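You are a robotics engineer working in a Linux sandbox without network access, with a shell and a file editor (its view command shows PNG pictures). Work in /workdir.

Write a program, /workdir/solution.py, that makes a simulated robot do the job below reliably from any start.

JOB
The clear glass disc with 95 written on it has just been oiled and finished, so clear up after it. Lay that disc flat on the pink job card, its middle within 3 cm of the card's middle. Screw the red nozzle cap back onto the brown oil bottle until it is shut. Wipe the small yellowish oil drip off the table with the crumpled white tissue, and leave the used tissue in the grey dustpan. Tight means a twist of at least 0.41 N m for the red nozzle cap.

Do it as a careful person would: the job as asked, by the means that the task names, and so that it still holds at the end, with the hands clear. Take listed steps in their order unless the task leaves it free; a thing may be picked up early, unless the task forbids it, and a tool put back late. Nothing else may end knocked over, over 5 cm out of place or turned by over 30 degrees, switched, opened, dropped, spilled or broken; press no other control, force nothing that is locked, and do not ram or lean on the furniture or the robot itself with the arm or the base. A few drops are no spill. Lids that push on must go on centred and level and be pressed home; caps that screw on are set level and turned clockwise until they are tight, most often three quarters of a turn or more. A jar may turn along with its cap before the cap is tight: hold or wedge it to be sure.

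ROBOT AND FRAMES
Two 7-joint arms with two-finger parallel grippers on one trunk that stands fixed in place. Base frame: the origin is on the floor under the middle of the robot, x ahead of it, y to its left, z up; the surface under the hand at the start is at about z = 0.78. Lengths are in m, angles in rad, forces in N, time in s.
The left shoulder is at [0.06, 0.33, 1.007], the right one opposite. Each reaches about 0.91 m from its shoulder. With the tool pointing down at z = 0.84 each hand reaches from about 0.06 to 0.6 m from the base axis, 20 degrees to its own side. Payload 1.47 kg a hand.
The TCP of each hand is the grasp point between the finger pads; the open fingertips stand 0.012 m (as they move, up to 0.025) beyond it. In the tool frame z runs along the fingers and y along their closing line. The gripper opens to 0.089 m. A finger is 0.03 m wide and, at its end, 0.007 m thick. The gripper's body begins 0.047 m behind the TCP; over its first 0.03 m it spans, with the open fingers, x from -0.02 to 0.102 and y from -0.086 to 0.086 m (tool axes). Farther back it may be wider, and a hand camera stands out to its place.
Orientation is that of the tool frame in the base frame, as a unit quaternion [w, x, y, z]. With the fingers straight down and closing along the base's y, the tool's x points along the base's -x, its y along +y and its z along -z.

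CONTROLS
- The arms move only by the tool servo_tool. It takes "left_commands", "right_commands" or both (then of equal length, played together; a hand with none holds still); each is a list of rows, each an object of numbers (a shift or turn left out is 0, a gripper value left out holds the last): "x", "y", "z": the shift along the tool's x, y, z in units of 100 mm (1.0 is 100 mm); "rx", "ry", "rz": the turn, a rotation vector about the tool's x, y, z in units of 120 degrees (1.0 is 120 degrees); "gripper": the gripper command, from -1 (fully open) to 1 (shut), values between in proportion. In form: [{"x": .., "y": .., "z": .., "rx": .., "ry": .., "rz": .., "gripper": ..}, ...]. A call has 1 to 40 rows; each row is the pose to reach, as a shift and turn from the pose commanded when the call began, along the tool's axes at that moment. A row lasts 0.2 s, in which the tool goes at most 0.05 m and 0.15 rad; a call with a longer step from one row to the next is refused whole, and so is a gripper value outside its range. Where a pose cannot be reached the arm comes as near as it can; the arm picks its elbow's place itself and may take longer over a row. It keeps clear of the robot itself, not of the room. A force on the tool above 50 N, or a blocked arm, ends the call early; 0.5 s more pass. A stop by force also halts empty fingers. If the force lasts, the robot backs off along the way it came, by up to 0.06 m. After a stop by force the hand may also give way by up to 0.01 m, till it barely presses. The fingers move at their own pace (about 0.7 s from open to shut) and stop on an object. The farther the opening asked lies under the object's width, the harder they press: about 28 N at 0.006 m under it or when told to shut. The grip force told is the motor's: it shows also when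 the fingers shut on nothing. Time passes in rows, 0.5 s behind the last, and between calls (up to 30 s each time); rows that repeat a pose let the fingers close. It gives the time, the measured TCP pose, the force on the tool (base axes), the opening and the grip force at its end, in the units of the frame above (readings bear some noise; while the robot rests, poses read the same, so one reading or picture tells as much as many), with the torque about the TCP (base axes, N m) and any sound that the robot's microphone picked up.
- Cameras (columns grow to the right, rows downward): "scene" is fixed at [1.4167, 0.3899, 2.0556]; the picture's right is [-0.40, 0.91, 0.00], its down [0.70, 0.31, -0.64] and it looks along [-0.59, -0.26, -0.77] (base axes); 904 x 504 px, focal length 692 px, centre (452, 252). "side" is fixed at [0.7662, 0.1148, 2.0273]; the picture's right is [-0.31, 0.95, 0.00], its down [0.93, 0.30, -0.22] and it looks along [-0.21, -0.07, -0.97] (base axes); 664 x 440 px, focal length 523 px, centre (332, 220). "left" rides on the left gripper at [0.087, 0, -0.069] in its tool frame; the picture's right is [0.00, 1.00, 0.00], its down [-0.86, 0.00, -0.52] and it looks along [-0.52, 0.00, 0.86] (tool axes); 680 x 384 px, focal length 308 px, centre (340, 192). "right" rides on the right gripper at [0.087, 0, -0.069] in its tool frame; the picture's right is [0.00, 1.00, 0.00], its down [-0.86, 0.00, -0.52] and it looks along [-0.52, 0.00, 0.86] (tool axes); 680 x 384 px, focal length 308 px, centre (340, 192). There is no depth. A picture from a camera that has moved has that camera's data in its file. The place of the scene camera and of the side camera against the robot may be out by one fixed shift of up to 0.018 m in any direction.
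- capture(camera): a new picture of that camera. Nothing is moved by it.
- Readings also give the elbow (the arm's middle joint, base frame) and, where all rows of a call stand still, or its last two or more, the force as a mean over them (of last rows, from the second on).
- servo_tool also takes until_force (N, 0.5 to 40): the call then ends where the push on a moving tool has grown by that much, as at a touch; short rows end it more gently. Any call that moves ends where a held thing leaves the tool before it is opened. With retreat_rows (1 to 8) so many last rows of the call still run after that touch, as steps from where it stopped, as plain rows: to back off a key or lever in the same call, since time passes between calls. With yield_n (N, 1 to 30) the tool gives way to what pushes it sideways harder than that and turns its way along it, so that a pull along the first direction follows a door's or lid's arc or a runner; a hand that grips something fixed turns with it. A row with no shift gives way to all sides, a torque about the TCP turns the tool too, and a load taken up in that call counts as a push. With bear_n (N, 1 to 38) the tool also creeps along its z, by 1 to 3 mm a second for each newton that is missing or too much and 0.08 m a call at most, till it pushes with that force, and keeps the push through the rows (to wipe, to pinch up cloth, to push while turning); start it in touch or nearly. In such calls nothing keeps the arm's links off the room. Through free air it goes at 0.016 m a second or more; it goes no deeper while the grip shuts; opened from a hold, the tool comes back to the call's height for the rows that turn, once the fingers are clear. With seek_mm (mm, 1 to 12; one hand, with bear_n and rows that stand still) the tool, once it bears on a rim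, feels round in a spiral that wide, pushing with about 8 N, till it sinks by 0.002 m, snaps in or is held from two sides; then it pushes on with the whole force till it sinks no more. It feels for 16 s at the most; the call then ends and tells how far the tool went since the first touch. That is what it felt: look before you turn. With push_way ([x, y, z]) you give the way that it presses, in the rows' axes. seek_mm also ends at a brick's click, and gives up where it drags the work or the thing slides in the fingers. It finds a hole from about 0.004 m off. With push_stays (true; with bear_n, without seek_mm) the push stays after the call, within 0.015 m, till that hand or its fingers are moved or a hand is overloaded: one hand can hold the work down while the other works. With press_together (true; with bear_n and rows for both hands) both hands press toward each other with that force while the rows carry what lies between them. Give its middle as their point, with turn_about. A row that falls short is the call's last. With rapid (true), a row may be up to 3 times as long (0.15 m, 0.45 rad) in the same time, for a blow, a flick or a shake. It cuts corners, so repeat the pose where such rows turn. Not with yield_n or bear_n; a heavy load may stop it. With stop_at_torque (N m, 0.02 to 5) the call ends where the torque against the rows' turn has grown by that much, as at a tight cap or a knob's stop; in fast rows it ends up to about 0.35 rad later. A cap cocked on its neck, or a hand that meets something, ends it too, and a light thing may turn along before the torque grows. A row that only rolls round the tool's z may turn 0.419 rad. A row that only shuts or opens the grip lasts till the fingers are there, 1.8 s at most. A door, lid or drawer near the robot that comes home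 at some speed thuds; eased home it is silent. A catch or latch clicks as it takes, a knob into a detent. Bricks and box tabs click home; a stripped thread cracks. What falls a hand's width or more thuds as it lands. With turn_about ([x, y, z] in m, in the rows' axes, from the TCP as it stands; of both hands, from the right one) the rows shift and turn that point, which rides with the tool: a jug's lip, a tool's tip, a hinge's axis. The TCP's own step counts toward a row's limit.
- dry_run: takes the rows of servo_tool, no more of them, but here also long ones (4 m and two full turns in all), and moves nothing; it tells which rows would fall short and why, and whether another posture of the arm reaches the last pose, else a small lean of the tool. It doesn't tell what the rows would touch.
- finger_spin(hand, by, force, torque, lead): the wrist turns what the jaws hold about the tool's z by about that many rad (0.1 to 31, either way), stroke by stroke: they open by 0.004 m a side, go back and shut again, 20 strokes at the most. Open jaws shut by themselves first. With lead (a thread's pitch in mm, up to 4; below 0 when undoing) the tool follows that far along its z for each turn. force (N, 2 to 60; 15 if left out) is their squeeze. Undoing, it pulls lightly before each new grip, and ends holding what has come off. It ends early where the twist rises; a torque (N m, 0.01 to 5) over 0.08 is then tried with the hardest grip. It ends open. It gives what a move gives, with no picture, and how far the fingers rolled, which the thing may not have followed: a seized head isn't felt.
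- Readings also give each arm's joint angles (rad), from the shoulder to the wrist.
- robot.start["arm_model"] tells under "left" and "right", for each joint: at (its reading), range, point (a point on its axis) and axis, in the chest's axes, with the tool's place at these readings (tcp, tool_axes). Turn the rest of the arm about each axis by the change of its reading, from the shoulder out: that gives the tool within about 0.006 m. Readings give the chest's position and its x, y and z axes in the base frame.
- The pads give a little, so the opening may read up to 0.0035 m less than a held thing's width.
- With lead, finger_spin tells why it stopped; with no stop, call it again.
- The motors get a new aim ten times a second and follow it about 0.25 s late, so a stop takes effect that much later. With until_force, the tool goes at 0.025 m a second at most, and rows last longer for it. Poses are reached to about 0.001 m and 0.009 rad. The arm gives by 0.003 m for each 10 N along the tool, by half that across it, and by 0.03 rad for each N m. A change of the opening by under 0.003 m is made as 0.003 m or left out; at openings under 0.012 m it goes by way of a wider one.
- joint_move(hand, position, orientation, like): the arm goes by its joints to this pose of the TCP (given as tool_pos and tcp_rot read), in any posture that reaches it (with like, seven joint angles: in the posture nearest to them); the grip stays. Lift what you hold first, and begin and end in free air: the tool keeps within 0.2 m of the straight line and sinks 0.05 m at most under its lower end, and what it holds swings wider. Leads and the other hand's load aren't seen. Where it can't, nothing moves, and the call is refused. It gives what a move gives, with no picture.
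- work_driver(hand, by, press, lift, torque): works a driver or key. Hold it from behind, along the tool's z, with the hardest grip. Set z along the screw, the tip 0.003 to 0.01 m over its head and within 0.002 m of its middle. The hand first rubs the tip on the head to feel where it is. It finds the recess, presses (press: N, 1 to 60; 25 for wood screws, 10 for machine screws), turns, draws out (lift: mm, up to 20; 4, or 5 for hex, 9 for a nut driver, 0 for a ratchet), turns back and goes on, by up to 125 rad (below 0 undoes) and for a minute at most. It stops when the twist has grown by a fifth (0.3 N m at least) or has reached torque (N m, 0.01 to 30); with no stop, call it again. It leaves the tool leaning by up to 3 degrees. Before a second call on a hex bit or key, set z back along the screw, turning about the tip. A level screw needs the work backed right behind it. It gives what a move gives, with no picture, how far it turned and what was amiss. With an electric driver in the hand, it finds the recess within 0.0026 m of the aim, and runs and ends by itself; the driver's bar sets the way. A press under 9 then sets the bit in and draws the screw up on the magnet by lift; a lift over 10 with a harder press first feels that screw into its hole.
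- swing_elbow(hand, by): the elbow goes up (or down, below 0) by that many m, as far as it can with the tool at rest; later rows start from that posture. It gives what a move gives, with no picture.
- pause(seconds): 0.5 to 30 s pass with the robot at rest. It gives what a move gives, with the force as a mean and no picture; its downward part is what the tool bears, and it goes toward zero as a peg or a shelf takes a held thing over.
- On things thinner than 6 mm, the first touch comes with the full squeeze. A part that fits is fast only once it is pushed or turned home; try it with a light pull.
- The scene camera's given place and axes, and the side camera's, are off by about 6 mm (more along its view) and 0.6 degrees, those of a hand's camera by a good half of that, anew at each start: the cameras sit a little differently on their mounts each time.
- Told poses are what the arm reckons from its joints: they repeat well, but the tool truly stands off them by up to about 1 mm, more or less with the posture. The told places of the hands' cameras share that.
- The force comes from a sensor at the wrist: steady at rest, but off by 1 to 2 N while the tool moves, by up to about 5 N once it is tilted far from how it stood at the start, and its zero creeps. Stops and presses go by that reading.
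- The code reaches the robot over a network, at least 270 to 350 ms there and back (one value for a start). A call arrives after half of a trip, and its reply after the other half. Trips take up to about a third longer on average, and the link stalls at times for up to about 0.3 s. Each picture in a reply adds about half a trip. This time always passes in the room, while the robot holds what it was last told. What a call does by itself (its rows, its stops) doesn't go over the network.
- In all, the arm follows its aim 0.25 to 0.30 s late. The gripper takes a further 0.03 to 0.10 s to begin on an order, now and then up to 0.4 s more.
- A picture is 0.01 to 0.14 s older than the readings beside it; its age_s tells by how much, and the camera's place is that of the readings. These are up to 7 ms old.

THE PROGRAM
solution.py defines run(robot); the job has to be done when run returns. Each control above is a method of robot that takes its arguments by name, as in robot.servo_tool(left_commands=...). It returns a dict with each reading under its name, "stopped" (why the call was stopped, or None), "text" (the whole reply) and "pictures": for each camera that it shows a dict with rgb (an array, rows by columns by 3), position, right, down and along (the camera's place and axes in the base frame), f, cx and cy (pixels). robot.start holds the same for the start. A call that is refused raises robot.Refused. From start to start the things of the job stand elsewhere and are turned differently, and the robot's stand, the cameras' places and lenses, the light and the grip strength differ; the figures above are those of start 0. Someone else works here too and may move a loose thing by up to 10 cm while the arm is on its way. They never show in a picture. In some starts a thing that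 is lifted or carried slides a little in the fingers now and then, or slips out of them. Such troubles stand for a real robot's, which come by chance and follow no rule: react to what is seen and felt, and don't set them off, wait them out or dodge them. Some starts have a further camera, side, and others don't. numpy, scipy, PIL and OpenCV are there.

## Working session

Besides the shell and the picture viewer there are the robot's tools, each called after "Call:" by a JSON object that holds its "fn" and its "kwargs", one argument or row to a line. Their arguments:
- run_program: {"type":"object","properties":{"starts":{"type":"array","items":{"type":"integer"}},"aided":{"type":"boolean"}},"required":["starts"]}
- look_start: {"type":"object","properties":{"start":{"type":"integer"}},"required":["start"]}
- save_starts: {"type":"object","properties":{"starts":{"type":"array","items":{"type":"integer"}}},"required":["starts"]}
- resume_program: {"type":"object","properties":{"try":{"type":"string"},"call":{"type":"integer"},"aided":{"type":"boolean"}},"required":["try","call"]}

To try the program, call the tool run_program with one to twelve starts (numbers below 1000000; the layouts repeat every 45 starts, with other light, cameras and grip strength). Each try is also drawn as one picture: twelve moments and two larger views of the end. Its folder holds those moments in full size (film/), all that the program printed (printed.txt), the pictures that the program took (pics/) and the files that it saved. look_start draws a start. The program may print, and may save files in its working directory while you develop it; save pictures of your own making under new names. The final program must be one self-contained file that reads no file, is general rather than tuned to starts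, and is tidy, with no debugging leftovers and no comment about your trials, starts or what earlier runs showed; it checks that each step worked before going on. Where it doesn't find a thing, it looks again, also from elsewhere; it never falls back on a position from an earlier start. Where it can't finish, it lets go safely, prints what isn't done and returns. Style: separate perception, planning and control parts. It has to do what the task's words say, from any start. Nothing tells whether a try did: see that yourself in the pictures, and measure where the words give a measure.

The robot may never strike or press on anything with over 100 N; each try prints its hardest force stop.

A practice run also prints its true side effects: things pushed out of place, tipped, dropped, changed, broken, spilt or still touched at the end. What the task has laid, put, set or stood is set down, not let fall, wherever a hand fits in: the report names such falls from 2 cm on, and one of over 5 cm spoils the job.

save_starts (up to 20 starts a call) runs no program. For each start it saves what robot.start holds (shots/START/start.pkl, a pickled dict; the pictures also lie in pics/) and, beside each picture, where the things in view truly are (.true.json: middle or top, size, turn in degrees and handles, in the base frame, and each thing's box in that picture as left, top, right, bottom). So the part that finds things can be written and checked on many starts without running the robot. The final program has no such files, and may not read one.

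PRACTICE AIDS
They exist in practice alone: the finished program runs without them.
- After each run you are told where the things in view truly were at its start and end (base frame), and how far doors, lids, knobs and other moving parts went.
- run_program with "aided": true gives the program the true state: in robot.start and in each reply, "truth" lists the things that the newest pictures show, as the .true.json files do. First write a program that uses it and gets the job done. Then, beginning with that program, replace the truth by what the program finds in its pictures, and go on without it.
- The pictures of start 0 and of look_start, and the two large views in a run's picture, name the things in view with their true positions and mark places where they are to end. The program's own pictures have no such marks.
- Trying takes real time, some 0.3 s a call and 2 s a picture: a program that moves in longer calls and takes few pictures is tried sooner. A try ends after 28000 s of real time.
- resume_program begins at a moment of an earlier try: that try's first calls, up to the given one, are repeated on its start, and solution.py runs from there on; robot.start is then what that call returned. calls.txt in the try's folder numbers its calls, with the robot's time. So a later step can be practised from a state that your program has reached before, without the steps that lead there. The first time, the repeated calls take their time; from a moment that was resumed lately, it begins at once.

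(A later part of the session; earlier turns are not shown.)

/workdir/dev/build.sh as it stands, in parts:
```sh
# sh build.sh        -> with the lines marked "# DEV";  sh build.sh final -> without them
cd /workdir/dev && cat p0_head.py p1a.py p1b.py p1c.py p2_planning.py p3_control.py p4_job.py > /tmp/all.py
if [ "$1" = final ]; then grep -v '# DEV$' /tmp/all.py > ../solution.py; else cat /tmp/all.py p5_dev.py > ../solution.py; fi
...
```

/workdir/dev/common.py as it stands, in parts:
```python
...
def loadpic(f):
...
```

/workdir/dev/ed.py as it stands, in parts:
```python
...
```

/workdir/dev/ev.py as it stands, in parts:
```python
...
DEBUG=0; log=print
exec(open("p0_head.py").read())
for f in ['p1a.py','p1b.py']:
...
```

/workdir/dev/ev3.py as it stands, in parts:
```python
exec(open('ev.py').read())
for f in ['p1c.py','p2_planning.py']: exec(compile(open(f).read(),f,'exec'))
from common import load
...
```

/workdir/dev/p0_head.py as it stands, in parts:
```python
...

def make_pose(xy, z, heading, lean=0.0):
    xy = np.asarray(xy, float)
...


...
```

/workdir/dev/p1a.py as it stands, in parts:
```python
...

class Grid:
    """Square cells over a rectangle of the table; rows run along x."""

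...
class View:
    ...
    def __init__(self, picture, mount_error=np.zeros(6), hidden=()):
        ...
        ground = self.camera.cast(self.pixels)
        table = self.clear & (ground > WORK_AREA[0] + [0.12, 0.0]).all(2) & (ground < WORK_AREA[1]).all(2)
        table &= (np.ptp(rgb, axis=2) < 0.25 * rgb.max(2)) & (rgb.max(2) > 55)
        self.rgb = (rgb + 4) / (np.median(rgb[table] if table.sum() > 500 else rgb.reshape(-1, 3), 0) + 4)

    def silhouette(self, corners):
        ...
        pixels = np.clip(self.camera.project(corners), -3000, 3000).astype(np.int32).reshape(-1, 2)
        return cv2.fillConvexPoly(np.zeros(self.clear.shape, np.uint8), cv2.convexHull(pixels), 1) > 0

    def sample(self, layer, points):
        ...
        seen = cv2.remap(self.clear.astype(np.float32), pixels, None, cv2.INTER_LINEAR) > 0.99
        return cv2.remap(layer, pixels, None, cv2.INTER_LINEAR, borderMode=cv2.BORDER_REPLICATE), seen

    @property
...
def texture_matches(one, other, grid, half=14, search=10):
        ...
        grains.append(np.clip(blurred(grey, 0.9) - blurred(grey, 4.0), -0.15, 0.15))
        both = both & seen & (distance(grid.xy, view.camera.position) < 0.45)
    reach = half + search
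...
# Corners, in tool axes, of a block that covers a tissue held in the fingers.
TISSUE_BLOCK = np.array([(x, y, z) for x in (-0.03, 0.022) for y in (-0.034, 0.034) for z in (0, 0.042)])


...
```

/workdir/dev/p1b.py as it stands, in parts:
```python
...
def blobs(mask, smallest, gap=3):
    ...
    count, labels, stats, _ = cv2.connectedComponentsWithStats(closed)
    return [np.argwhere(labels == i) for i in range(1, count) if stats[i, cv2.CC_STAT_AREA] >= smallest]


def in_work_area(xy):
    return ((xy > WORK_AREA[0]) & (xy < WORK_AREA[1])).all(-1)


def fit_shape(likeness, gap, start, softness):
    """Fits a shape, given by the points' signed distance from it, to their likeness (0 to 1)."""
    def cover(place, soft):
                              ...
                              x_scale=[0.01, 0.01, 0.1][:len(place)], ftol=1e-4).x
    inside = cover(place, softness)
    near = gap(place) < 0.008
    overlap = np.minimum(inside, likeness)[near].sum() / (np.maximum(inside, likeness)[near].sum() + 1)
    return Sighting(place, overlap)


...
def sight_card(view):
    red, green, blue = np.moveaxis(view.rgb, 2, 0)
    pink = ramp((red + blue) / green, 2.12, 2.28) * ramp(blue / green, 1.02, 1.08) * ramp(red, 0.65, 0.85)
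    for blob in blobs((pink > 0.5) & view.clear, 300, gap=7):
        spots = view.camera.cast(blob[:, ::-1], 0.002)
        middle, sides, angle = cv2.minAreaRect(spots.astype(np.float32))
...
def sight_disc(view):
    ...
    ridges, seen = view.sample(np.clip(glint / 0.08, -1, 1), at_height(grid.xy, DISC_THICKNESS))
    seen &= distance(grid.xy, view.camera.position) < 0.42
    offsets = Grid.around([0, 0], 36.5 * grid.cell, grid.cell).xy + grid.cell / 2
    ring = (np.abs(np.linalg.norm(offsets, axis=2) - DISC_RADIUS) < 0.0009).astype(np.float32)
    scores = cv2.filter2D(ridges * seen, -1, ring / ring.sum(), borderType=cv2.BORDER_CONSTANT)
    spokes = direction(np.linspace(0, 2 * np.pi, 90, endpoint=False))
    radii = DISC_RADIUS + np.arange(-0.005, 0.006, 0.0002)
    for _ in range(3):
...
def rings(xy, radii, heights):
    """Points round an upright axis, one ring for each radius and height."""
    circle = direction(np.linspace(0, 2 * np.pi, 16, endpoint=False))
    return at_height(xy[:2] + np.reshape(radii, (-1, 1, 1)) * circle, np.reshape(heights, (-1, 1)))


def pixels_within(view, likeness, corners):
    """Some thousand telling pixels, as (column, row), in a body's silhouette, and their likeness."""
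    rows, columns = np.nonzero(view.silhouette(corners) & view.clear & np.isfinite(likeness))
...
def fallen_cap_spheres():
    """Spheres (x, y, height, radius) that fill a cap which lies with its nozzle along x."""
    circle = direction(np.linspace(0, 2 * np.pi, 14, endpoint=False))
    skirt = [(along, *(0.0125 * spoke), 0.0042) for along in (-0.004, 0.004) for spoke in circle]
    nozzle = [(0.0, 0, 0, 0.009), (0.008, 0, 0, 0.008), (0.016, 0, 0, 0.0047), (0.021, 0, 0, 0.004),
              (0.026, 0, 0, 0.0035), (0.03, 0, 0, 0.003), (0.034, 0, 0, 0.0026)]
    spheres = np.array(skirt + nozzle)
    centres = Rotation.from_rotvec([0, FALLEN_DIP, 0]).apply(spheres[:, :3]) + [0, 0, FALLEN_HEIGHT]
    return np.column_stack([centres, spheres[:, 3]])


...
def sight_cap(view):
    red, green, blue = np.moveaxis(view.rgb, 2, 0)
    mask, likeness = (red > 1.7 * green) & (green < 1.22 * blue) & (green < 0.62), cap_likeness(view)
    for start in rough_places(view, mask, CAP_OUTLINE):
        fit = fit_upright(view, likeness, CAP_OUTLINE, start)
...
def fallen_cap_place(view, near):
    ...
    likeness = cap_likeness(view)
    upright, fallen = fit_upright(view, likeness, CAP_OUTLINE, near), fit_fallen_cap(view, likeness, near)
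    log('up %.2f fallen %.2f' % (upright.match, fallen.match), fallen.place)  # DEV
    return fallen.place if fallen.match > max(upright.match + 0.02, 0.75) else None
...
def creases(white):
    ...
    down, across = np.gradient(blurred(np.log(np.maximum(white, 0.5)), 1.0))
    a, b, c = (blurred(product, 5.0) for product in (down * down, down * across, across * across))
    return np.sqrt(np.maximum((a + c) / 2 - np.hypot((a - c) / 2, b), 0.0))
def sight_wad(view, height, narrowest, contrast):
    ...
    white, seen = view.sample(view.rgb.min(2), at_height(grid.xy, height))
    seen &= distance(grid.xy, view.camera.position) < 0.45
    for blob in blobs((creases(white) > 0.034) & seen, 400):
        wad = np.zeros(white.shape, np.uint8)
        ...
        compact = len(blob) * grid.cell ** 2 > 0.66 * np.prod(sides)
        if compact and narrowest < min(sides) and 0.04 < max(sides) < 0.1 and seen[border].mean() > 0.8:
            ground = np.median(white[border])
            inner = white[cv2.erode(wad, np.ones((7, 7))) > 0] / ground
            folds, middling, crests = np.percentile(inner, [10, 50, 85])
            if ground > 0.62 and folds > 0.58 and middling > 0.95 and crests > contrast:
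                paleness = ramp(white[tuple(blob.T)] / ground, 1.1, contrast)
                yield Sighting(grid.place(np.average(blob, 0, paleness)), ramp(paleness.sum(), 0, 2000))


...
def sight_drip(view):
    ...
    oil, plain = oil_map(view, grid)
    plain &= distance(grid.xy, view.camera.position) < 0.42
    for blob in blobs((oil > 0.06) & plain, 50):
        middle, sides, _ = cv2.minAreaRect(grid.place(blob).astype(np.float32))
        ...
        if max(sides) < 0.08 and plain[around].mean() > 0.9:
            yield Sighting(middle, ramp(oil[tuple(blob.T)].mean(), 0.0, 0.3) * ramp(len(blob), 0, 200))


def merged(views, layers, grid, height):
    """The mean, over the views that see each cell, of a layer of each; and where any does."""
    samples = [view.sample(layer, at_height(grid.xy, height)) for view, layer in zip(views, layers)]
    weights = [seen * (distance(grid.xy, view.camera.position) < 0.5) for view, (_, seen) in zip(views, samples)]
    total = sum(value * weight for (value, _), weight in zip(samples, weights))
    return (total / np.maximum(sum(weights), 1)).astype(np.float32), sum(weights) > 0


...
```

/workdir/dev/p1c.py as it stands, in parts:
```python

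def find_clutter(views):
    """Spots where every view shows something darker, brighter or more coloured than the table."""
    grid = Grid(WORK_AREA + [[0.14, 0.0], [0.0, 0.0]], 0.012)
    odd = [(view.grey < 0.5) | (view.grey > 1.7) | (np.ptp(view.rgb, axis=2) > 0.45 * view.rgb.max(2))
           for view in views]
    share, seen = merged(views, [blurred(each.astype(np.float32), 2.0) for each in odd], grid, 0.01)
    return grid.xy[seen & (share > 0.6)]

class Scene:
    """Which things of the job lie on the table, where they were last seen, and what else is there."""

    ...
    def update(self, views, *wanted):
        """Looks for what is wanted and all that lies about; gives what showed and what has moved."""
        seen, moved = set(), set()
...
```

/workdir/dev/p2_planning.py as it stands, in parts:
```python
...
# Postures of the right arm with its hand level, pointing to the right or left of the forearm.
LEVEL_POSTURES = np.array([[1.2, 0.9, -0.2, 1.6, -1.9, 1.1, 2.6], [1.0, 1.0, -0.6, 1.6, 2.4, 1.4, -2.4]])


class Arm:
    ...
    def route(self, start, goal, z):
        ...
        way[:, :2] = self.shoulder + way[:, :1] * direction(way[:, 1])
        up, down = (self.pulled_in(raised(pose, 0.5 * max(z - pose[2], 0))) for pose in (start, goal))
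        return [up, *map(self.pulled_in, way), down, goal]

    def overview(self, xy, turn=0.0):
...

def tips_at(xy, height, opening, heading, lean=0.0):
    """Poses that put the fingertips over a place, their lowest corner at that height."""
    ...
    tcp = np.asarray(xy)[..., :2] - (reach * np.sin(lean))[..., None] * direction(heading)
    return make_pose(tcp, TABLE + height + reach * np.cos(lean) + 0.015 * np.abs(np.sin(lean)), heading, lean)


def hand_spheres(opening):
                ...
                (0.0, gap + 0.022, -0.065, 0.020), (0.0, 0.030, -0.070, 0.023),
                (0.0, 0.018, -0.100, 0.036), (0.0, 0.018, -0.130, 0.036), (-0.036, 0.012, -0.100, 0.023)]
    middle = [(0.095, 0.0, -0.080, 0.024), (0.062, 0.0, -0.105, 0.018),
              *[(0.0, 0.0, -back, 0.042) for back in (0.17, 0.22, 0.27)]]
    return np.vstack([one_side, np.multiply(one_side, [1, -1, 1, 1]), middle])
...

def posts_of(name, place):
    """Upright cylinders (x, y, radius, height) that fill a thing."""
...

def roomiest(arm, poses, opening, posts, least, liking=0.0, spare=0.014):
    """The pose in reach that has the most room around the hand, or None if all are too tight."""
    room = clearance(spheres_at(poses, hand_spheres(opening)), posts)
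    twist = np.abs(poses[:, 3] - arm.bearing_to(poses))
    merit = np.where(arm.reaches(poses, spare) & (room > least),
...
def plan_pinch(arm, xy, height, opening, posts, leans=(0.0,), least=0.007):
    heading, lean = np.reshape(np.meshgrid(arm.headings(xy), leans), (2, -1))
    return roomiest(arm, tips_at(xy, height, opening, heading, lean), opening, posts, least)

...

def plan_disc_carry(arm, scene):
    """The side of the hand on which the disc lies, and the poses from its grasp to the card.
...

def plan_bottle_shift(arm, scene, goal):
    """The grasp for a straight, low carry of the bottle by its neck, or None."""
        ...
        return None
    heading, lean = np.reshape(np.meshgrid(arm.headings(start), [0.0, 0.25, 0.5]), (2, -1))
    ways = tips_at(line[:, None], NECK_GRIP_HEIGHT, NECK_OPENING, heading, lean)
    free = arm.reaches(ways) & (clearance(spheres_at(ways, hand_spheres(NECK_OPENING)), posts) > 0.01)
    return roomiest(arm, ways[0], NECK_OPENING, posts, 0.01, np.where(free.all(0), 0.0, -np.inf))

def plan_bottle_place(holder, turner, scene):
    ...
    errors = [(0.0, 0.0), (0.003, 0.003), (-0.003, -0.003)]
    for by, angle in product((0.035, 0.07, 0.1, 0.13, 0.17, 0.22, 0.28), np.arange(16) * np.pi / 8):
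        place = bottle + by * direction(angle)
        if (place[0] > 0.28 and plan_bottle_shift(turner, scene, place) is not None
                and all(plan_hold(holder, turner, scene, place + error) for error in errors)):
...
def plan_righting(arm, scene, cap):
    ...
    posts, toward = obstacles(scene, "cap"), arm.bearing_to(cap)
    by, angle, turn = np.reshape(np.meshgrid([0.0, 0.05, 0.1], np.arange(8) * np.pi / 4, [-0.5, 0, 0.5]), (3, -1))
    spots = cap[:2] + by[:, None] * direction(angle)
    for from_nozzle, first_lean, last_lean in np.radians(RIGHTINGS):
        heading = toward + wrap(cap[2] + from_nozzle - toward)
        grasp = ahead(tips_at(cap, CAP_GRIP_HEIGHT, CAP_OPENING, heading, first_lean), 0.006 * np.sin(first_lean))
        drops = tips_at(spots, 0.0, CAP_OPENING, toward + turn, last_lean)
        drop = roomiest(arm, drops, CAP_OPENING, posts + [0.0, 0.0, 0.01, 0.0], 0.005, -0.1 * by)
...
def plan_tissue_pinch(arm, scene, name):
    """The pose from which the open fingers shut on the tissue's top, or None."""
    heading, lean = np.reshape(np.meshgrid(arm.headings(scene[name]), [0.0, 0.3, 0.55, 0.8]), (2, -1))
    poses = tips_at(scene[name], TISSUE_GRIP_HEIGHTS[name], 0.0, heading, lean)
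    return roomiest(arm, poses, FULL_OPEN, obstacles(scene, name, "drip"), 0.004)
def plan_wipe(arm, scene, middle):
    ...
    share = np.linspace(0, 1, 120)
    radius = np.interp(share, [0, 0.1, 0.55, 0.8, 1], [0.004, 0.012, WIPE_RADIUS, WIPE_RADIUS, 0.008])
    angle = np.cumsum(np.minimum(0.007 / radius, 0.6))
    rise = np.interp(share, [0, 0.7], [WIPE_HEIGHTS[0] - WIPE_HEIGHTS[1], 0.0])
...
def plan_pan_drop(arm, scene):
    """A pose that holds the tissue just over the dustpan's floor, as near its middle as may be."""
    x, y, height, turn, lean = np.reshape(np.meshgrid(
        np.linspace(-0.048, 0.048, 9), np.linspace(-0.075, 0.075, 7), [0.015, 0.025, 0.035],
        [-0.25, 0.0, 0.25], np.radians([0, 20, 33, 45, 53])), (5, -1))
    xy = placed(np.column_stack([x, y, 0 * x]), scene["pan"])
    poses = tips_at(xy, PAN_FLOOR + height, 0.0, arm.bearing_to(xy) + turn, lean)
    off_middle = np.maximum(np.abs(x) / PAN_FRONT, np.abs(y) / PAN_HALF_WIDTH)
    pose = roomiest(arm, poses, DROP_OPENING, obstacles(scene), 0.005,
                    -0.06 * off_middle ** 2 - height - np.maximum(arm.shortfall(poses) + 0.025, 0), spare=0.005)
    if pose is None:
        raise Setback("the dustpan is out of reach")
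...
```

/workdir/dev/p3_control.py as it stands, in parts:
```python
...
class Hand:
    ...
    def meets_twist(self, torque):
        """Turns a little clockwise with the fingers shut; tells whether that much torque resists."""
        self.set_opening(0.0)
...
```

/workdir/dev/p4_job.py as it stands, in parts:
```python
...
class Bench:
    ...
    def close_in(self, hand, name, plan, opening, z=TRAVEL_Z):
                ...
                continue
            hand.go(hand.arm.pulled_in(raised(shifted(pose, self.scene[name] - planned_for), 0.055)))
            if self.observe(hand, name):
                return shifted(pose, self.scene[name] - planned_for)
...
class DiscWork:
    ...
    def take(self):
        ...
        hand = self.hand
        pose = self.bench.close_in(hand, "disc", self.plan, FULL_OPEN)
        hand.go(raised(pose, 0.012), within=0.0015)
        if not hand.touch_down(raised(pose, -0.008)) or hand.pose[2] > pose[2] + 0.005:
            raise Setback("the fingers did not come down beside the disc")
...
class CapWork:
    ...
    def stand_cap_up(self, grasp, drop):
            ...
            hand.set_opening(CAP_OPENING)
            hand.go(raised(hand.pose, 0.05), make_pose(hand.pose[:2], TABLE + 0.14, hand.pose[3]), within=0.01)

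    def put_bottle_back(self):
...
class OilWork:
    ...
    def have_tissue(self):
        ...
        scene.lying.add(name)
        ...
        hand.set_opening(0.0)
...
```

```bash
cd /workdir/dev; mkdir -p before_tidy; cp p0_head.py p1?.py p2_planning.py p3_control.py p4_job.py before_tidy/; python3 ev3.py | sed 's/ [0-9.]*s$//' > /tmp/plan_before.txt; cat > e2.py <<'EOF'
from ed import edit, between
edit('p0_head.py',
('''def make_pose(xy''','''def compass(count):
    """Directions spread evenly round the circle."""
    return direction(np.linspace(0, 2 * np.pi, count, endpoint=False))


def make_pose(xy'''))

edit('p1a.py',
('''        table = self.clear & (ground > WORK_AREA[0] + [0.12, 0.0]).all(2) & (ground < WORK_AREA[1]).all(2)
        table &= (np.ptp(rgb, axis=2) < 0.25 * rgb.max(2)) & (rgb.max(2) > 55)
        self.rgb = (rgb + 4) / (np.median(rgb[table] if table.sum() > 500 else rgb.reshape(-1, 3), 0) + 4)
''','''        table = self.clear & in_work_area(ground) & (ground[..., 0] > WORK_AREA[0, 0] + 0.12)
        table &= (np.ptp(rgb, axis=2) < 0.25 * rgb.max(2)) & (rgb.max(2) > 55)
        table_colour = np.median(rgb[table] if table.sum() > 500 else rgb.reshape(-1, 3), 0)
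        self.rgb = (rgb + 4) / (table_colour + 4)
'''),
('''        return cv2.fillConvexPoly(np.zeros(self.clear.shape, np.uint8), cv2.convexHull(pixels), 1) > 0
''','''        blank = np.zeros(self.clear.shape, np.uint8)
        return cv2.fillConvexPoly(blank, cv2.convexHull(pixels), 1) > 0
'''),
('''        return cv2.remap(layer, pixels, None, cv2.INTER_LINEAR, borderMode=cv2.BORDER_REPLICATE), seen
''','''        values = cv2.remap(layer, pixels, None, cv2.INTER_LINEAR, borderMode=cv2.BORDER_REPLICATE)
        return values, seen

    def is_near(self, xy, limit):
        return distance(xy, self.camera.position) < limit
'''),
('''TISSUE_BLOCK = np.array([(x, y, z) for x in (-0.03, 0.022) for y in (-0.034, 0.034) for z in (0, 0.042)])
''','''TISSUE_BLOCK = np.array(list(product((-0.03, 0.022), (-0.034, 0.034), (0.0, 0.042))))
'''),
('''(distance(grid.xy, view.camera.position) < 0.45)''','''view.is_near(grid.xy, 0.45)'''),
('''class Grid:
''','''def in_work_area(xy):
    return ((xy > WORK_AREA[0]) & (xy < WORK_AREA[1])).all(-1)


class Grid:
'''))

edit('p1b.py',
('''def in_work_area(xy):
    return ((xy > WORK_AREA[0]) & (xy < WORK_AREA[1])).all(-1)


''',''),
('''    return [np.argwhere(labels == i) for i in range(1, count) if stats[i, cv2.CC_STAT_AREA] >= smallest]
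''','''    areas = stats[:, cv2.CC_STAT_AREA]
    return [np.argwhere(labels == i) for i in range(1, count) if areas[i] >= smallest]
'''),
('''    inside = cover(place, softness)
    near = gap(place) < 0.008
    overlap = np.minimum(inside, likeness)[near].sum() / (np.maximum(inside, likeness)[near].sum() + 1)
    return Sighting(place, overlap)
''','''    both = np.array([cover(place, softness), likeness])[:, gap(place) < 0.008]
    return Sighting(place, both.min(0).sum() / (both.max(0).sum() + 1))
'''),
('''    pink = ramp((red + blue) / green, 2.12, 2.28) * ramp(blue / green, 1.02, 1.08) * ramp(red, 0.65, 0.85)
''','''    pink = ramp((red + blue) / green, 2.12, 2.28) * ramp(blue / green, 1.02, 1.08)
    pink *= ramp(red, 0.65, 0.85)
'''),
('''    seen &= distance(grid.xy, view.camera.position) < 0.42
''','''    seen &= view.is_near(grid.xy, 0.42)
'''),
('''    seen &= distance(grid.xy, view.camera.position) < 0.45
''','''    seen &= view.is_near(grid.xy, 0.45)
'''),
('''    plain &= distance(grid.xy, view.camera.position) < 0.42
''','''    plain &= view.is_near(grid.xy, 0.42)
'''),
('''    spokes = direction(np.linspace(0, 2 * np.pi, 90, endpoint=False))
''','''    spokes = compass(90)
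'''),
('''    circle = direction(np.linspace(0, 2 * np.pi, 16, endpoint=False))
    return at_height(xy[:2] + np.reshape(radii, (-1, 1, 1)) * circle, np.reshape(heights, (-1, 1)))
''','''    circles = xy[:2] + np.reshape(radii, (-1, 1, 1)) * compass(16)
    return at_height(circles, np.reshape(heights, (-1, 1)))
'''),
('''    circle = direction(np.linspace(0, 2 * np.pi, 14, endpoint=False))
    skirt = [(along, *(0.0125 * spoke), 0.0042) for along in (-0.004, 0.004) for spoke in circle]
    nozzle = [(0.0, 0, 0, 0.009), (0.008, 0, 0, 0.008), (0.016, 0, 0, 0.0047), (0.021, 0, 0, 0.004),
              (0.026, 0, 0, 0.0035), (0.03, 0, 0, 0.003), (0.034, 0, 0, 0.0026)]
    spheres = np.array(skirt + nozzle)
    centres = Rotation.from_rotvec([0, FALLEN_DIP, 0]).apply(spheres[:, :3]) + [0, 0, FALLEN_HEIGHT]
    return np.column_stack([centres, spheres[:, 3]])
''','''    skirt = [(along, *spoke, 0.0042) for along in (-0.004, 0.004) for spoke in 0.0125 * compass(14)]
    nozzle = [(0.0, 0, 0, 0.009), (0.008, 0, 0, 0.008), (0.016, 0, 0, 0.0047), (0.021, 0, 0, 0.004),
              (0.026, 0, 0, 0.0035), (0.03, 0, 0, 0.003), (0.034, 0, 0, 0.0026)]
    spheres = np.array(skirt + nozzle)
    centres = Rotation.from_rotvec([0, FALLEN_DIP, 0]).apply(spheres[:, :3]) + [0, 0, FALLEN_HEIGHT]
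    return np.column_stack([centres, spheres[:, 3]])
'''),
('''"""Some thousand telling pixels, as (column, row), in a body's silhouette, and their likeness."""''',
 '''"""A sample of the pixels, as (column, row), in a body's silhouette, and their likeness."""'''),
('''    mask, likeness = (red > 1.7 * green) & (green < 1.22 * blue) & (green < 0.62), cap_likeness(view)
''','''    mask = (red > 1.7 * green) & (green < 1.22 * blue) & (green < 0.62)
    likeness = cap_likeness(view)
'''),
('''    upright, fallen = fit_upright(view, likeness, CAP_OUTLINE, near), fit_fallen_cap(view, likeness, near)
''','''    upright = fit_upright(view, likeness, CAP_OUTLINE, near)
    fallen = fit_fallen_cap(view, likeness, near)
'''),
('''        if compact and narrowest < min(sides) and 0.04 < max(sides) < 0.1 and seen[border].mean() > 0.8:
            ground = np.median(white[border])
            inner = white[cv2.erode(wad, np.ones((7, 7))) > 0] / ground
            folds, middling, crests = np.percentile(inner, [10, 50, 85])
            if ground > 0.62 and folds > 0.58 and middling > 0.95 and crests > contrast:
                paleness = ramp(white[tuple(blob.T)] / ground, 1.1, contrast)
                yield Sighting(grid.place(np.average(blob, 0, paleness)), ramp(paleness.sum(), 0, 2000))
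''','''        sized = narrowest < min(sides) and 0.04 < max(sides) < 0.1
        if not (compact and sized and seen[border].mean() > 0.8):
            continue
        ground = np.median(white[border])
        inner = white[cv2.erode(wad, np.ones((7, 7))) > 0] / ground
        folds, middling, crests = np.percentile(inner, [10, 50, 85])
        if ground > 0.62 and folds > 0.58 and middling > 0.95 and crests > contrast:
            paleness = ramp(white[tuple(blob.T)] / ground, 1.1, contrast)
            yield Sighting(grid.place(np.average(blob, 0, paleness)), ramp(paleness.sum(), 0, 2000))
'''),
('''            yield Sighting(middle, ramp(oil[tuple(blob.T)].mean(), 0.0, 0.3) * ramp(len(blob), 0, 200))
''','''            yellowness = ramp(oil[tuple(blob.T)].mean(), 0.0, 0.3)
            yield Sighting(middle, yellowness * ramp(len(blob), 0, 200))
'''),
('''    samples = [view.sample(layer, at_height(grid.xy, height)) for view, layer in zip(views, layers)]
    weights = [seen * (distance(grid.xy, view.camera.position) < 0.5) for view, (_, seen) in zip(views, samples)]
    total = sum(value * weight for (value, _), weight in zip(samples, weights))
    return (total / np.maximum(sum(weights), 1)).astype(np.float32), sum(weights) > 0
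''','''    total, count = 0.0, 0
    for view, layer in zip(views, layers):
        values, seen = view.sample(layer, at_height(grid.xy, height))
        seen &= view.is_near(grid.xy, 0.5)
        total, count = total + values * seen, count + seen
    return (total / np.maximum(count, 1)).astype(np.float32), count > 0
'''))

edit('p1c.py',
('''def find_clutter(views):
    """Spots where every view shows something darker, brighter or more coloured than the table."""
    grid = Grid(WORK_AREA + [[0.14, 0.0], [0.0, 0.0]], 0.012)
    odd = [(view.grey < 0.5) | (view.grey > 1.7) | (np.ptp(view.rgb, axis=2) > 0.45 * view.rgb.max(2))
           for view in views]
    share, seen = merged(views, [blurred(each.astype(np.float32), 2.0) for each in odd], grid, 0.01)
''','''def unlike_table(view):
    """Where a picture is darker, brighter or more coloured than the table."""
    coloured = np.ptp(view.rgb, axis=2) > 0.45 * view.rgb.max(2)
    return blurred(((view.grey < 0.5) | (view.grey > 1.7) | coloured).astype(np.float32), 2.0)


def find_clutter(views):
    """Spots where most views show something other than the table."""
    grid = Grid(WORK_AREA + [[0.14, 0.0], [0.0, 0.0]], 0.012)
    share, seen = merged(views, [unlike_table(view) for view in views], grid, 0.01)
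'''),
('''"""Which things of the job lie on the table, where they were last seen, and what else is there."""''',
 '''"""Which things of the job lie on the table, where they were last seen, and the clutter."""'''),
('''"""Looks for what is wanted and all that lies about; gives what showed and what has moved."""''',
 '''"""Looks for what is wanted and all that lies about; gives what showed and what moved."""'''))

edit('p2_planning.py',
('''LEVEL_POSTURES = np.array([[1.2, 0.9, -0.2, 1.6, -1.9, 1.1, 2.6], [1.0, 1.0, -0.6, 1.6, 2.4, 1.4, -2.4]])
''','''LEVEL_POSTURES = np.array([[1.2, 0.9, -0.2, 1.6, -1.9, 1.1, 2.6],
                           [1.0, 1.0, -0.6, 1.6, 2.4, 1.4, -2.4]])
'''),
('''        up, down = (self.pulled_in(raised(pose, 0.5 * max(z - pose[2], 0))) for pose in (start, goal))
        return [up, *map(self.pulled_in, way), down, goal]
''','''        up, down = (raised(pose, 0.5 * max(z - pose[2], 0)) for pose in (start, goal))
        return [*map(self.pulled_in, [up, *way, down]), goal]
'''),
('''def tips_at(xy''','''def choices(*options):
    """Every way to combine the options, as one flat array for each of them."""
    return np.reshape(np.meshgrid(*options), (len(options), -1))


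def tips_at(xy'''),
('''    return make_pose(tcp, TABLE + height + reach * np.cos(lean) + 0.015 * np.abs(np.sin(lean)), heading, lean)
''','''    z = TABLE + height + reach * np.cos(lean) + 0.015 * np.abs(np.sin(lean))
    return make_pose(tcp, z, heading, lean)
'''),
('''                (0.0, 0.018, -0.100, 0.036), (0.0, 0.018, -0.130, 0.036), (-0.036, 0.012, -0.100, 0.023)]
''','''                (0.0, 0.018, -0.100, 0.036), (0.0, 0.018, -0.130, 0.036),
                (-0.036, 0.012, -0.100, 0.023)]
'''))
between('p2_planning.py','def posts_of(name, place):','def roomiest(','''def pan_posts():
    """The dustpan's back, its sloping sides and its handle, in its own axes."""
    back = [(PAN_BACK, y, 0.012, PAN_WALL) for y in np.linspace(-1, 1, 11) * PAN_HALF_WIDTH]
    sides = [(x, y, 0.012, np.interp(x, [PAN_KNEE, PAN_LIP], [PAN_WALL, 0.008]))
             for x in np.linspace(PAN_BACK, PAN_LIP, 10) for y in (-PAN_HALF_WIDTH, PAN_HALF_WIDTH)]
    handle = [(x, 0.0, 0.015, 0.066) for x in np.linspace(PAN_HANDLE, PAN_BACK, 6)]
    return back + sides + handle


# Upright cylinders (x, y, radius, height) that fill each thing, in its own axes.
POSTS = {
    "disc": [(0, 0, DISC_RADIUS, 0.008)],
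    "card": [(x, y, 0.024, 0.002) for x in (-0.045, -0.015, 0.015, 0.045) for y in (-0.019, 0.019)],
    "cap": [(0, 0, 0.0165, 0.02), (0, 0, 0.006, 0.044)],
    "bottle": [(0, 0, 0.0255, 0.085), (0, 0, 0.0165, 0.113), (0, 0, 0.006, 0.142)],
    "tissue": [(0, 0, 0.035, 0.035)],
    "used tissue": [(0, 0, 0.035, 0.035)],
    "drip": [(0, 0, 0.025, 0.02)],
    "pan": pan_posts(),
}


def posts_of(name, place):
    posts = np.array(POSTS[name])
    return np.column_stack([placed(posts[:, :3], [*place, 0.0])[:, :2], posts[:, 2:]])


def obstacles(scene, *left_out):
    """The posts of all that a hand has to keep clear of."""
    clutter = [(x, y, 0.01, CLUTTER_HEIGHT) for x, y in scene.clutter]
    things = [posts_of(name, place) for name, place in scene.places.items() if name not in left_out]
    return np.vstack([ROBOT_POSTS + clutter, *things])


def clearance(spheres, posts, enough=0.03):
    """The least gap between each set of spheres and the posts, counted up to what is enough."""
    flat = spheres.reshape(-1, 4)
    least = np.full(len(flat), enough)
    for x, y, radius, height in posts:
        aside = np.hypot(flat[:, 0] - x, flat[:, 1] - y) - radius
        near = np.flatnonzero(aside < flat[:, 3] + enough)
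        gaps = np.array([aside[near], flat[near, 2] - TABLE - height])
        gap = np.hypot(*np.maximum(gaps, 0)) + np.minimum(gaps.max(0), 0)
        least[near] = np.minimum(least[near], gap - flat[near, 3])
    return least.reshape(spheres.shape[:-1]).min(-1)


def room_for(poses, opening, posts):
    return clearance(spheres_at(poses, hand_spheres(opening)), posts)


''')
edit('p2_planning.py',
('''    room = clearance(spheres_at(poses, hand_spheres(opening)), posts)
    twist''','''    room = room_for(poses, opening, posts)
    twist'''),
('''    heading, lean = np.reshape(np.meshgrid(arm.headings(xy), leans), (2, -1))
''','''    heading, lean = choices(arm.headings(xy), leans)
'''))
between('p2_planning.py','def plan_disc_carry(arm, scene):','def plan_bottle_shift(','''def holding_disc(xy, heading, side, height=0.0):
    """Poses that hold a disc there; it lies ahead of the fingers (side 1) or behind them (-1)."""
    return ahead(tips_at(xy, height, FULL_OPEN, heading), -side * DISC_OFFSET)


def room_with_disc(arm, poses, side, posts):
    """The room around a hand and the disc that it holds; below 0 where it is out of reach."""
    rim = [side * DISC_OFFSET, 0] + (DISC_RADIUS - 0.008) * compass(12)
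    load = [(x, y, fingertip_reach(FULL_OPEN) - 0.008, 0.008) for x, y in rim]
    room = clearance(spheres_at(poses, np.vstack([hand_spheres(FULL_OPEN), load])), posts)
    return np.where(arm.reaches(poses), room, -1.0)


def rank_disc_grasps(arm, scene, posts):
    """Ways to take the disc and lay it down, best first: (merit, side, first and last heading)."""
    disc, card = scene["disc"][:2], scene["card"][:2]
    headings = arm.bearing_to((disc + card) / 2) + np.radians(np.arange(-180, 181, 15))
    ranked = []
    for side in (1, -1):
        grasps, drops = holding_disc(disc, headings, side), holding_disc(card, headings, side)
        grasp_room, drop_room = (
            np.minimum(room_with_disc(arm, poses, side, posts),
                       room_with_disc(arm, ahead(poses, -side * 0.012), side, posts))
            for poses in (grasps, drops))
        off_card = np.minimum(room_for(grasps, FULL_OPEN, posts_of("card", scene["card"])), 0.01)
        liking = off_card + 0.002 * side - 0.002 * np.abs(headings - arm.bearing_to(disc))
        for i, j in product(np.flatnonzero(grasp_room > 0.006), np.flatnonzero(drop_room > 0.006)):
            merit = min(grasp_room[i], drop_room[j]) + liking[i]
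            ranked.append((merit - 0.006 * abs(headings[i] - headings[j]), side, *headings[[i, j]]))
    if not ranked:
        raise Setback("there is no room to take the disc or to lay it down")
    return np.array(sorted(ranked, reverse=True)[:250])


def plan_disc_carry(arm, scene):
    """The side of the hand on which the disc lies, and the poses from its grasp to the card.

    The disc goes just over the table and round what stands there; only where no such way
    is free does it go over the top.
    """
    disc, card = scene["disc"][:2], scene["card"][:2]
    posts, middle = obstacles(scene, "disc", "card"), (disc + card) / 2
    ranked = rank_disc_grasps(arm, scene, posts)
    merits, sides = ranked[:, :2].T
    detours = [via for by in (0.05, 0.1, 0.15) for via in middle + by * compass(8) if via[0] > 0.25]
    detours.sort(key=lambda via: distance(via, disc) + distance(via, card))
    for via in [middle, *detours]:
        line = np.vstack([np.linspace(disc, via, 9)[:-1], np.linspace(via, card, 9)])
        ways = np.array([holding_disc(line, np.linspace(first, last, len(line)), side, DISC_LIFT)
                         for _, side, first, last in ranked])
        room = np.zeros(len(ranked))
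        for side in (1, -1):
            room[sides == side] = room_with_disc(arm, ways[sides == side, 1:-1], side, posts).min(1)
        if room.max() > 0.012:
            best = np.where(room > 0.012, room + merits, -1).argmax()
            return sides[best], ways[best]
    _, side, first, last = ranked[0]
    start, goal = holding_disc([disc, card], np.array([first, last]), side, DISC_LIFT)
    return side, np.array([start, *arm.route(start, goal, TRAVEL_Z)])


def plan_hold(holder, turner, scene, bottle):
    """How the holder takes a bottle that stands there, such that the turner still gets at the cap.

    Gives the holder's pose, its posture high above it and the posts that stand for its arm.
    """
    if not turner.reaches(make_pose(bottle, TABLE + 0.16, turner.bearing_to(bottle))):
        return None
    turns = np.radians([-75, -65, -55, -45, -35, -25, 25, 35, 45, 55, 65, 75])
    headings = holder.bearing_to(bottle) + turns
    poses = ahead(make_pose(bottle, TABLE + HOLD_HEIGHT, headings, HOLD_LEAN), -HOLD_SHORT)
    run_ups, posts = ahead(poses, -HOLD_RUN_UP), obstacles(scene, "bottle", "drip")
    room = np.minimum(room_for(poses, FULL_OPEN, posts), room_for(run_ups, FULL_OPEN, posts))
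    if room.max() < 0.008:
        return None
    joints, reached = holder.solve(poses, LEVEL_POSTURES[(turns > 0).astype(int)])
    high_joints, reached_high = holder.solve(raised(run_ups, SWING_Z - TABLE - HOLD_HEIGHT), joints)
    reached &= reached_high & (joints[:, 3] > 0.75) & (np.abs(high_joints - joints).max(1) < 1.2)
    others = np.vstack([obstacles(scene, "bottle", "cap"), posts_of("bottle", bottle)])
    plans = []
    for i in np.flatnonzero(reached & (room > 0.008)):
        forearm = holder.forearm(joints[i])
        own = posts_under(np.vstack([spheres_at(poses[i], hand_spheres(0.05)), forearm]))
        if "cap" in scene.places:
            around = np.vstack([others, own + ARM_GAP])
            grasp = plan_pinch(turner, scene["cap"], CAP_GRIP_HEIGHT, CAP_OPENING, around)
            room[i] = 0.0 if grasp is None else min(room[i], room_for(grasp, CAP_OPENING, around))
        if room[i] > 0.009 and clearance(forearm, posts) > 0.01:
            plans.append((room[i] - 0.01 * abs(abs(turns[i]) - 0.7), poses[i], high_joints[i], own))
    return max(plans, key=lambda plan: plan[0])[1:] if plans else None


''')
edit('p2_planning.py',
('''    heading, lean = np.reshape(np.meshgrid(arm.headings(start), [0.0, 0.25, 0.5]), (2, -1))
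''','''    heading, lean = choices(arm.headings(start), [0.0, 0.25, 0.5])
'''),
('''    free = arm.reaches(ways) & (clearance(spheres_at(ways, hand_spheres(NECK_OPENING)), posts) > 0.01)
''','''    free = arm.reaches(ways) & (room_for(ways, NECK_OPENING, posts) > 0.01)
'''),
('''    for by, angle in product((0.035, 0.07, 0.1, 0.13, 0.17, 0.22, 0.28), np.arange(16) * np.pi / 8):
        place = bottle + by * direction(angle)
''','''    for by, way in product((0.035, 0.07, 0.1, 0.13, 0.17, 0.22, 0.28), compass(16)):
        place = bottle + by * way
'''),
('''    by, angle, turn = np.reshape(np.meshgrid([0.0, 0.05, 0.1], np.arange(8) * np.pi / 4, [-0.5, 0, 0.5]), (3, -1))
''','''    by, angle, turn = choices([0.0, 0.05, 0.1], np.arange(8) * np.pi / 4, [-0.5, 0.0, 0.5])
'''),
('''        grasp = ahead(tips_at(cap, CAP_GRIP_HEIGHT, CAP_OPENING, heading, first_lean), 0.006 * np.sin(first_lean))
''','''        grasp = tips_at(cap, CAP_GRIP_HEIGHT, CAP_OPENING, heading, first_lean)
        grasp = ahead(grasp, 0.006 * np.sin(first_lean))
'''),
('''    heading, lean = np.reshape(np.meshgrid(arm.headings(scene[name]), [0.0, 0.3, 0.55, 0.8]), (2, -1))
''','''    heading, lean = choices(arm.headings(scene[name]), [0.0, 0.3, 0.55, 0.8])
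'''),
('''    radius = np.interp(share, [0, 0.1, 0.55, 0.8, 1], [0.004, 0.012, WIPE_RADIUS, WIPE_RADIUS, 0.008])
''','''    radius = WIPE_RADIUS * np.interp(share, [0, 0.1, 0.55, 0.8, 1], [0.2, 0.55, 1, 1, 0.4])
'''),
('''    x, y, height, turn, lean = np.reshape(np.meshgrid(
        np.linspace(-0.048, 0.048, 9), np.linspace(-0.075, 0.075, 7), [0.015, 0.025, 0.035],
        [-0.25, 0.0, 0.25], np.radians([0, 20, 33, 45, 53])), (5, -1))
''','''    x, y, height, turn, lean = choices(
        np.linspace(-0.048, 0.048, 9), np.linspace(-0.075, 0.075, 7), [0.015, 0.025, 0.035],
        [-0.25, 0.0, 0.25], np.radians([0, 20, 33, 45, 53]))
'''),
('''    pose = roomiest(arm, poses, DROP_OPENING, obstacles(scene), 0.005,
                    -0.06 * off_middle ** 2 - height - np.maximum(arm.shortfall(poses) + 0.025, 0), spare=0.005)
''','''    liking = -0.06 * off_middle ** 2 - height - np.maximum(arm.shortfall(poses) + 0.025, 0)
    pose = roomiest(arm, poses, DROP_OPENING, obstacles(scene), 0.005, liking, spare=0.005)
'''))

edit('p3_control.py',
('''"""Turns a little clockwise with the fingers shut; tells whether that much torque resists."""''',
 '''"""Turns a little clockwise with the fingers shut; tells whether that torque resists."""'''))
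edit('p4_job.py',
('''            hand.go(hand.arm.pulled_in(raised(shifted(pose, self.scene[name] - planned_for), 0.055)))
''','''            aim = shifted(pose, self.scene[name] - planned_for)
            hand.go(hand.arm.pulled_in(raised(aim, 0.055)))
'''),
('''            hand.go(raised(hand.pose, 0.05), make_pose(hand.pose[:2], TABLE + 0.14, hand.pose[3]), within=0.01)
''','''            upright = make_pose(hand.pose[:2], TABLE + 0.14, hand.pose[3])
            hand.go(raised(hand.pose, 0.05), upright, within=0.01)
'''),
('''        pose = self.bench.close_in(hand, name, lambda: plan_tissue_pinch(hand.arm, scene, name), FULL_OPEN)
''','''        pose = self.bench.close_in(
            hand, name, lambda: plan_tissue_pinch(hand.arm, scene, name), FULL_OPEN)
'''))
EOF
python3 e2.py; sh build.sh final; awk 'length>100{print FNR": "$0}' ../solution.py; python3 ev3.py | sed 's/ [0-9.]*s$//' > /tmp/plan_after.txt; diff /tmp/plan_before.txt /tmp/plan_after.txt && echo same; cat ev.py cache.py
```

```text
same
import sys,time,pickle
from logs import logs
from mont import montage
DEBUG=0; log=print
exec(open("p0_head.py").read())
for f in ['p1a.py','p1b.py']:
    try: src=open(f).read()
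    except FileNotFoundError: continue
    exec(compile(src,f,'exec'))
def mk(e,err=np.zeros(6)):
    return View(e['pic'],err,[e['pos']+b@e['axes'].T for b in finger_blocks(e['opening'])])
def show(v):
    im=np.clip(v.rgb*120,0,255).astype(np.uint8); im[~v.clear,2]=200; return im
def allviews(pattern='016'):
    E=pickle.load(open('E.pkl','rb'))
    for s,L in logs(pattern):
        T={}
        for e in L:
            for t in e['truth']: T[t['name']]={**T.get(t['name'],{}),**t}
        for k,e in enumerate(L):
            yield s,k,e,mk(e,E[s,e['side']]),T
def crop(v,p,h=60,z=3):
    c=v.camera.project(np.array(p)); M=np.array([[z,0,z*(h-c[0])],[0,z,z*(h-c[1])]],float)
    return cv2.warpAffine(np.clip(v.rgb*120,0,255).astype(np.uint8),M,(2*h*z,2*h*z),flags=cv2.INTER_CUBIC),M
def draw_outline(im,M,v,xy,outline,foot=0):
    a=np.linspace(0,2*np.pi,40)
    m=np.zeros(im.shape[:2],np.uint8)
    rings=[v.camera.project(at_height(np.array(xy[:2])+r*direction(a),h+foot))@M[:,:2].T+M[:,2] for r,h in outline]
    for p,q in zip(rings[:-1],rings[1:]):
        cv2.fillConvexPoly(m,cv2.convexHull(np.round(np.vstack([p,q])).astype(np.int32)),1)
    cs,_=cv2.findContours(m,cv2.RETR_EXTERNAL,cv2.CHAIN_APPROX_NONE)
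    cv2.drawContours(im,cs,-1,(0,255,0),1)
def startview(s,side):
    from common import load
    d,T=load(s)
    ax=Rotation.from_quat(np.roll(d[side+'_tcp_rot'],-1)).as_matrix()
    return mk(dict(pic=d['pictures'][side],pos=np.array(d[side+'_tool_pos']),axes=ax,opening=d[side+'_grip_width'])),T
"""per-run mount errors, cached"""
from ev6 import *
def cached(run,side):
    f=f'/tmp/err_{run}_{side}.npy'
    fs=sorted(glob.glob(f'../runs/{run}/pics/*_{side}.png'))[1:]
    if not os.path.exists(f): np.save(f,runviews('../runs/'+run,side)[1])
    return fs,np.load(f)
def view_of(f,err,opening,tissue=False):
    p=loadpic(f); pos,R=toolpose(p)
    return View(p,err,[pos+b@R.T for b in finger_blocks(opening)+([TISSUE_BLOCK] if tissue else [])])
def survey(run):
    out=[]
    for side,n in (('right',5),('left',4)):
        fs,err=cached(run,side); out+=[view_of(f,err,.0887 if i==0 else 0) for i,f in enumerate(fs[:n])]
    return out
def truth(run):
    from common import load
    return load(int(run.split('start')[1])%45)[1]
def runs(*pre): return sorted(os.path.basename(r) for p in pre for r in glob.glob(f'../runs/{p}_*'))
if __name__=='__main__':
    for r in runs('020','022','025','026','027','028')[int(sys.argv[1])::2]: cached(r,'left'); cached(r,'right')
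```

```bash
cd /workdir/dev; cat > ev22.py <<'EOF'
import sys,types,glob,numpy as np
from cache import cached,loadpic,toolpose,runs
def build(d):
    m={'DEBUG':0,'log':lambda *a,**k:None}
    for f in ['p0_head.py','p1a.py','p1b.py','p1c.py']: exec(compile(open(d+f).read(),f,'exec'),m)
    return m
old,new=build('before_tidy/'),build('')
for r in runs('028')[:6]:
    res=[]
    for m in (old,new):
        vs=[]
        for side,n in (('right',5),('left',4)):
            fs,err=cached(r,side)
            for i,f in enumerate(fs[:n]):
                p=loadpic(f); pos,R=toolpose(p)
                vs.append(m['View'](p,err,[pos+b@R.T for b in m['finger_blocks'](.0887 if i==0 else 0)]))
        e=m['find_mount_error'](vs[:5])
        sc=m['Scene'](); sc.update(vs,'pan'); sc.note_clutter(vs); res.append((sc,e))
    (a,ea),(b,eb)=res
    print(r,sorted(a.places)==sorted(b.places),len(a.places),max(np.abs(a.places[k]-b.places[k]).max() for k in a.places),len(a.clutter),len(b.clutter),np.abs(ea-eb).max())
EOF
python3 ev22.py; cat > unused.py <<'EOF'
import ast,re,collections
src=open('/workdir/solution.py').read(); t=ast.parse(src)
loads=collections.Counter()
for n in ast.walk(t):
    if isinstance(n,ast.Name) and isinstance(n.ctx,ast.Load): loads[n.id]+=1
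    if isinstance(n,ast.Attribute) and isinstance(n.ctx,ast.Load): loads[n.attr]+=1
import builtins
defined=set(dir(builtins))
for n in ast.walk(t):
    names=[]
    if isinstance(n,(ast.FunctionDef,ast.ClassDef)): names=[n.name]
    elif isinstance(n,ast.Name) and isinstance(n.ctx,ast.Store): names=[n.id]
    elif isinstance(n,ast.Attribute) and isinstance(n.ctx,ast.Store): names=[n.attr]
    elif isinstance(n,(ast.Import,ast.ImportFrom)): names=[a.asname or a.name for a in n.names]
    elif isinstance(n,ast.arg): names=[n.arg]
    elif isinstance(n,ast.ExceptHandler) and n.name: names=[n.name]
    for k in names:
        defined.add(k)
        if not loads[k] and not k.startswith('_') and k!='run': print('unused',k,n.lineno)
top=set(dir(builtins))
for n in t.body:
    for x in ([n] if isinstance(n,(ast.FunctionDef,ast.ClassDef)) else ast.walk(n)):
        if isinstance(x,(ast.FunctionDef,ast.ClassDef)): top.add(x.name)
        elif isinstance(x,ast.Name) and isinstance(x.ctx,ast.Store): top.add(x.id)
        elif isinstance(x,(ast.Import,ast.ImportFrom)): top|={a.asname or a.name for a in x.names}
def funcs(b):
    for n in b:
        if isinstance(n,ast.FunctionDef): yield n
        elif isinstance(n,ast.ClassDef): yield from funcs(n.body)
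for f in funcs(t.body):
    st={x.id for x in ast.walk(f) if isinstance(x,ast.Name) and isinstance(x.ctx,ast.Store)}|{x.arg for x in ast.walk(f) if isinstance(x,ast.arg)}|{x.name for x in ast.walk(f) if isinstance(x,(ast.FunctionDef,ast.ExceptHandler)) and x is not f and x.name}
    ld={x.id for x in ast.walk(f) if isinstance(x,ast.Name) and isinstance(x.ctx,ast.Load)}
    for k in ld-st-top: print('undefined',f.name,k)
    for k in st-ld-{'_','self'}: print('local unused',f.name,k)
    for k in st&(top-set(dir(builtins))): print('shadows',f.name,k)
EOF
python3 unused.py; grep -n 'DEBUG\|log(\|DEV' ../solution.py; wc -l ../solution.py
```

```text
028_start126 True 7 0.0 170 170 0.0
028_start131 True 7 0.0 137 137 0.0
028_start139 True 7 0.0 137 137 0.0
028_start142 True 7 0.0 160 160 0.0
028_start153 True 7 0.0 171 171 0.0
028_start154 True 7 0.0 178 178 0.0
shadows finger_blocks x
shadows finger_blocks y
shadows creases product
shadows pan_posts x
shadows pan_posts y
shadows obstacles x
shadows obstacles y
shadows clearance x
shadows clearance y
shadows room_with_disc x
shadows room_with_disc y
shadows plan_pan_drop x
shadows plan_pan_drop y
shadows station x
shadows station y
331:    glint = np.log(green ** 2.5 / red ** 1.5)
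485:    down, across = np.gradient(blurred(np.log(np.maximum(white, 0.5)), 1.0))
526:    yellow = np.log(green / blue)
1763 ../solution.py
```

```bash
cd /workdir/dev; python3 - <<'EOF'
from ed import edit
edit('p1b.py',('''    a, b, c = (blurred(product, 5.0) for product in (down * down, down * across, across * across))''','''    a, b, c = (blurred(term, 5.0) for term in (down * down, down * across, across * across))'''))
EOF
sh build.sh final; cp ../solution.py final_v1.py
```

```text
(no output)
```

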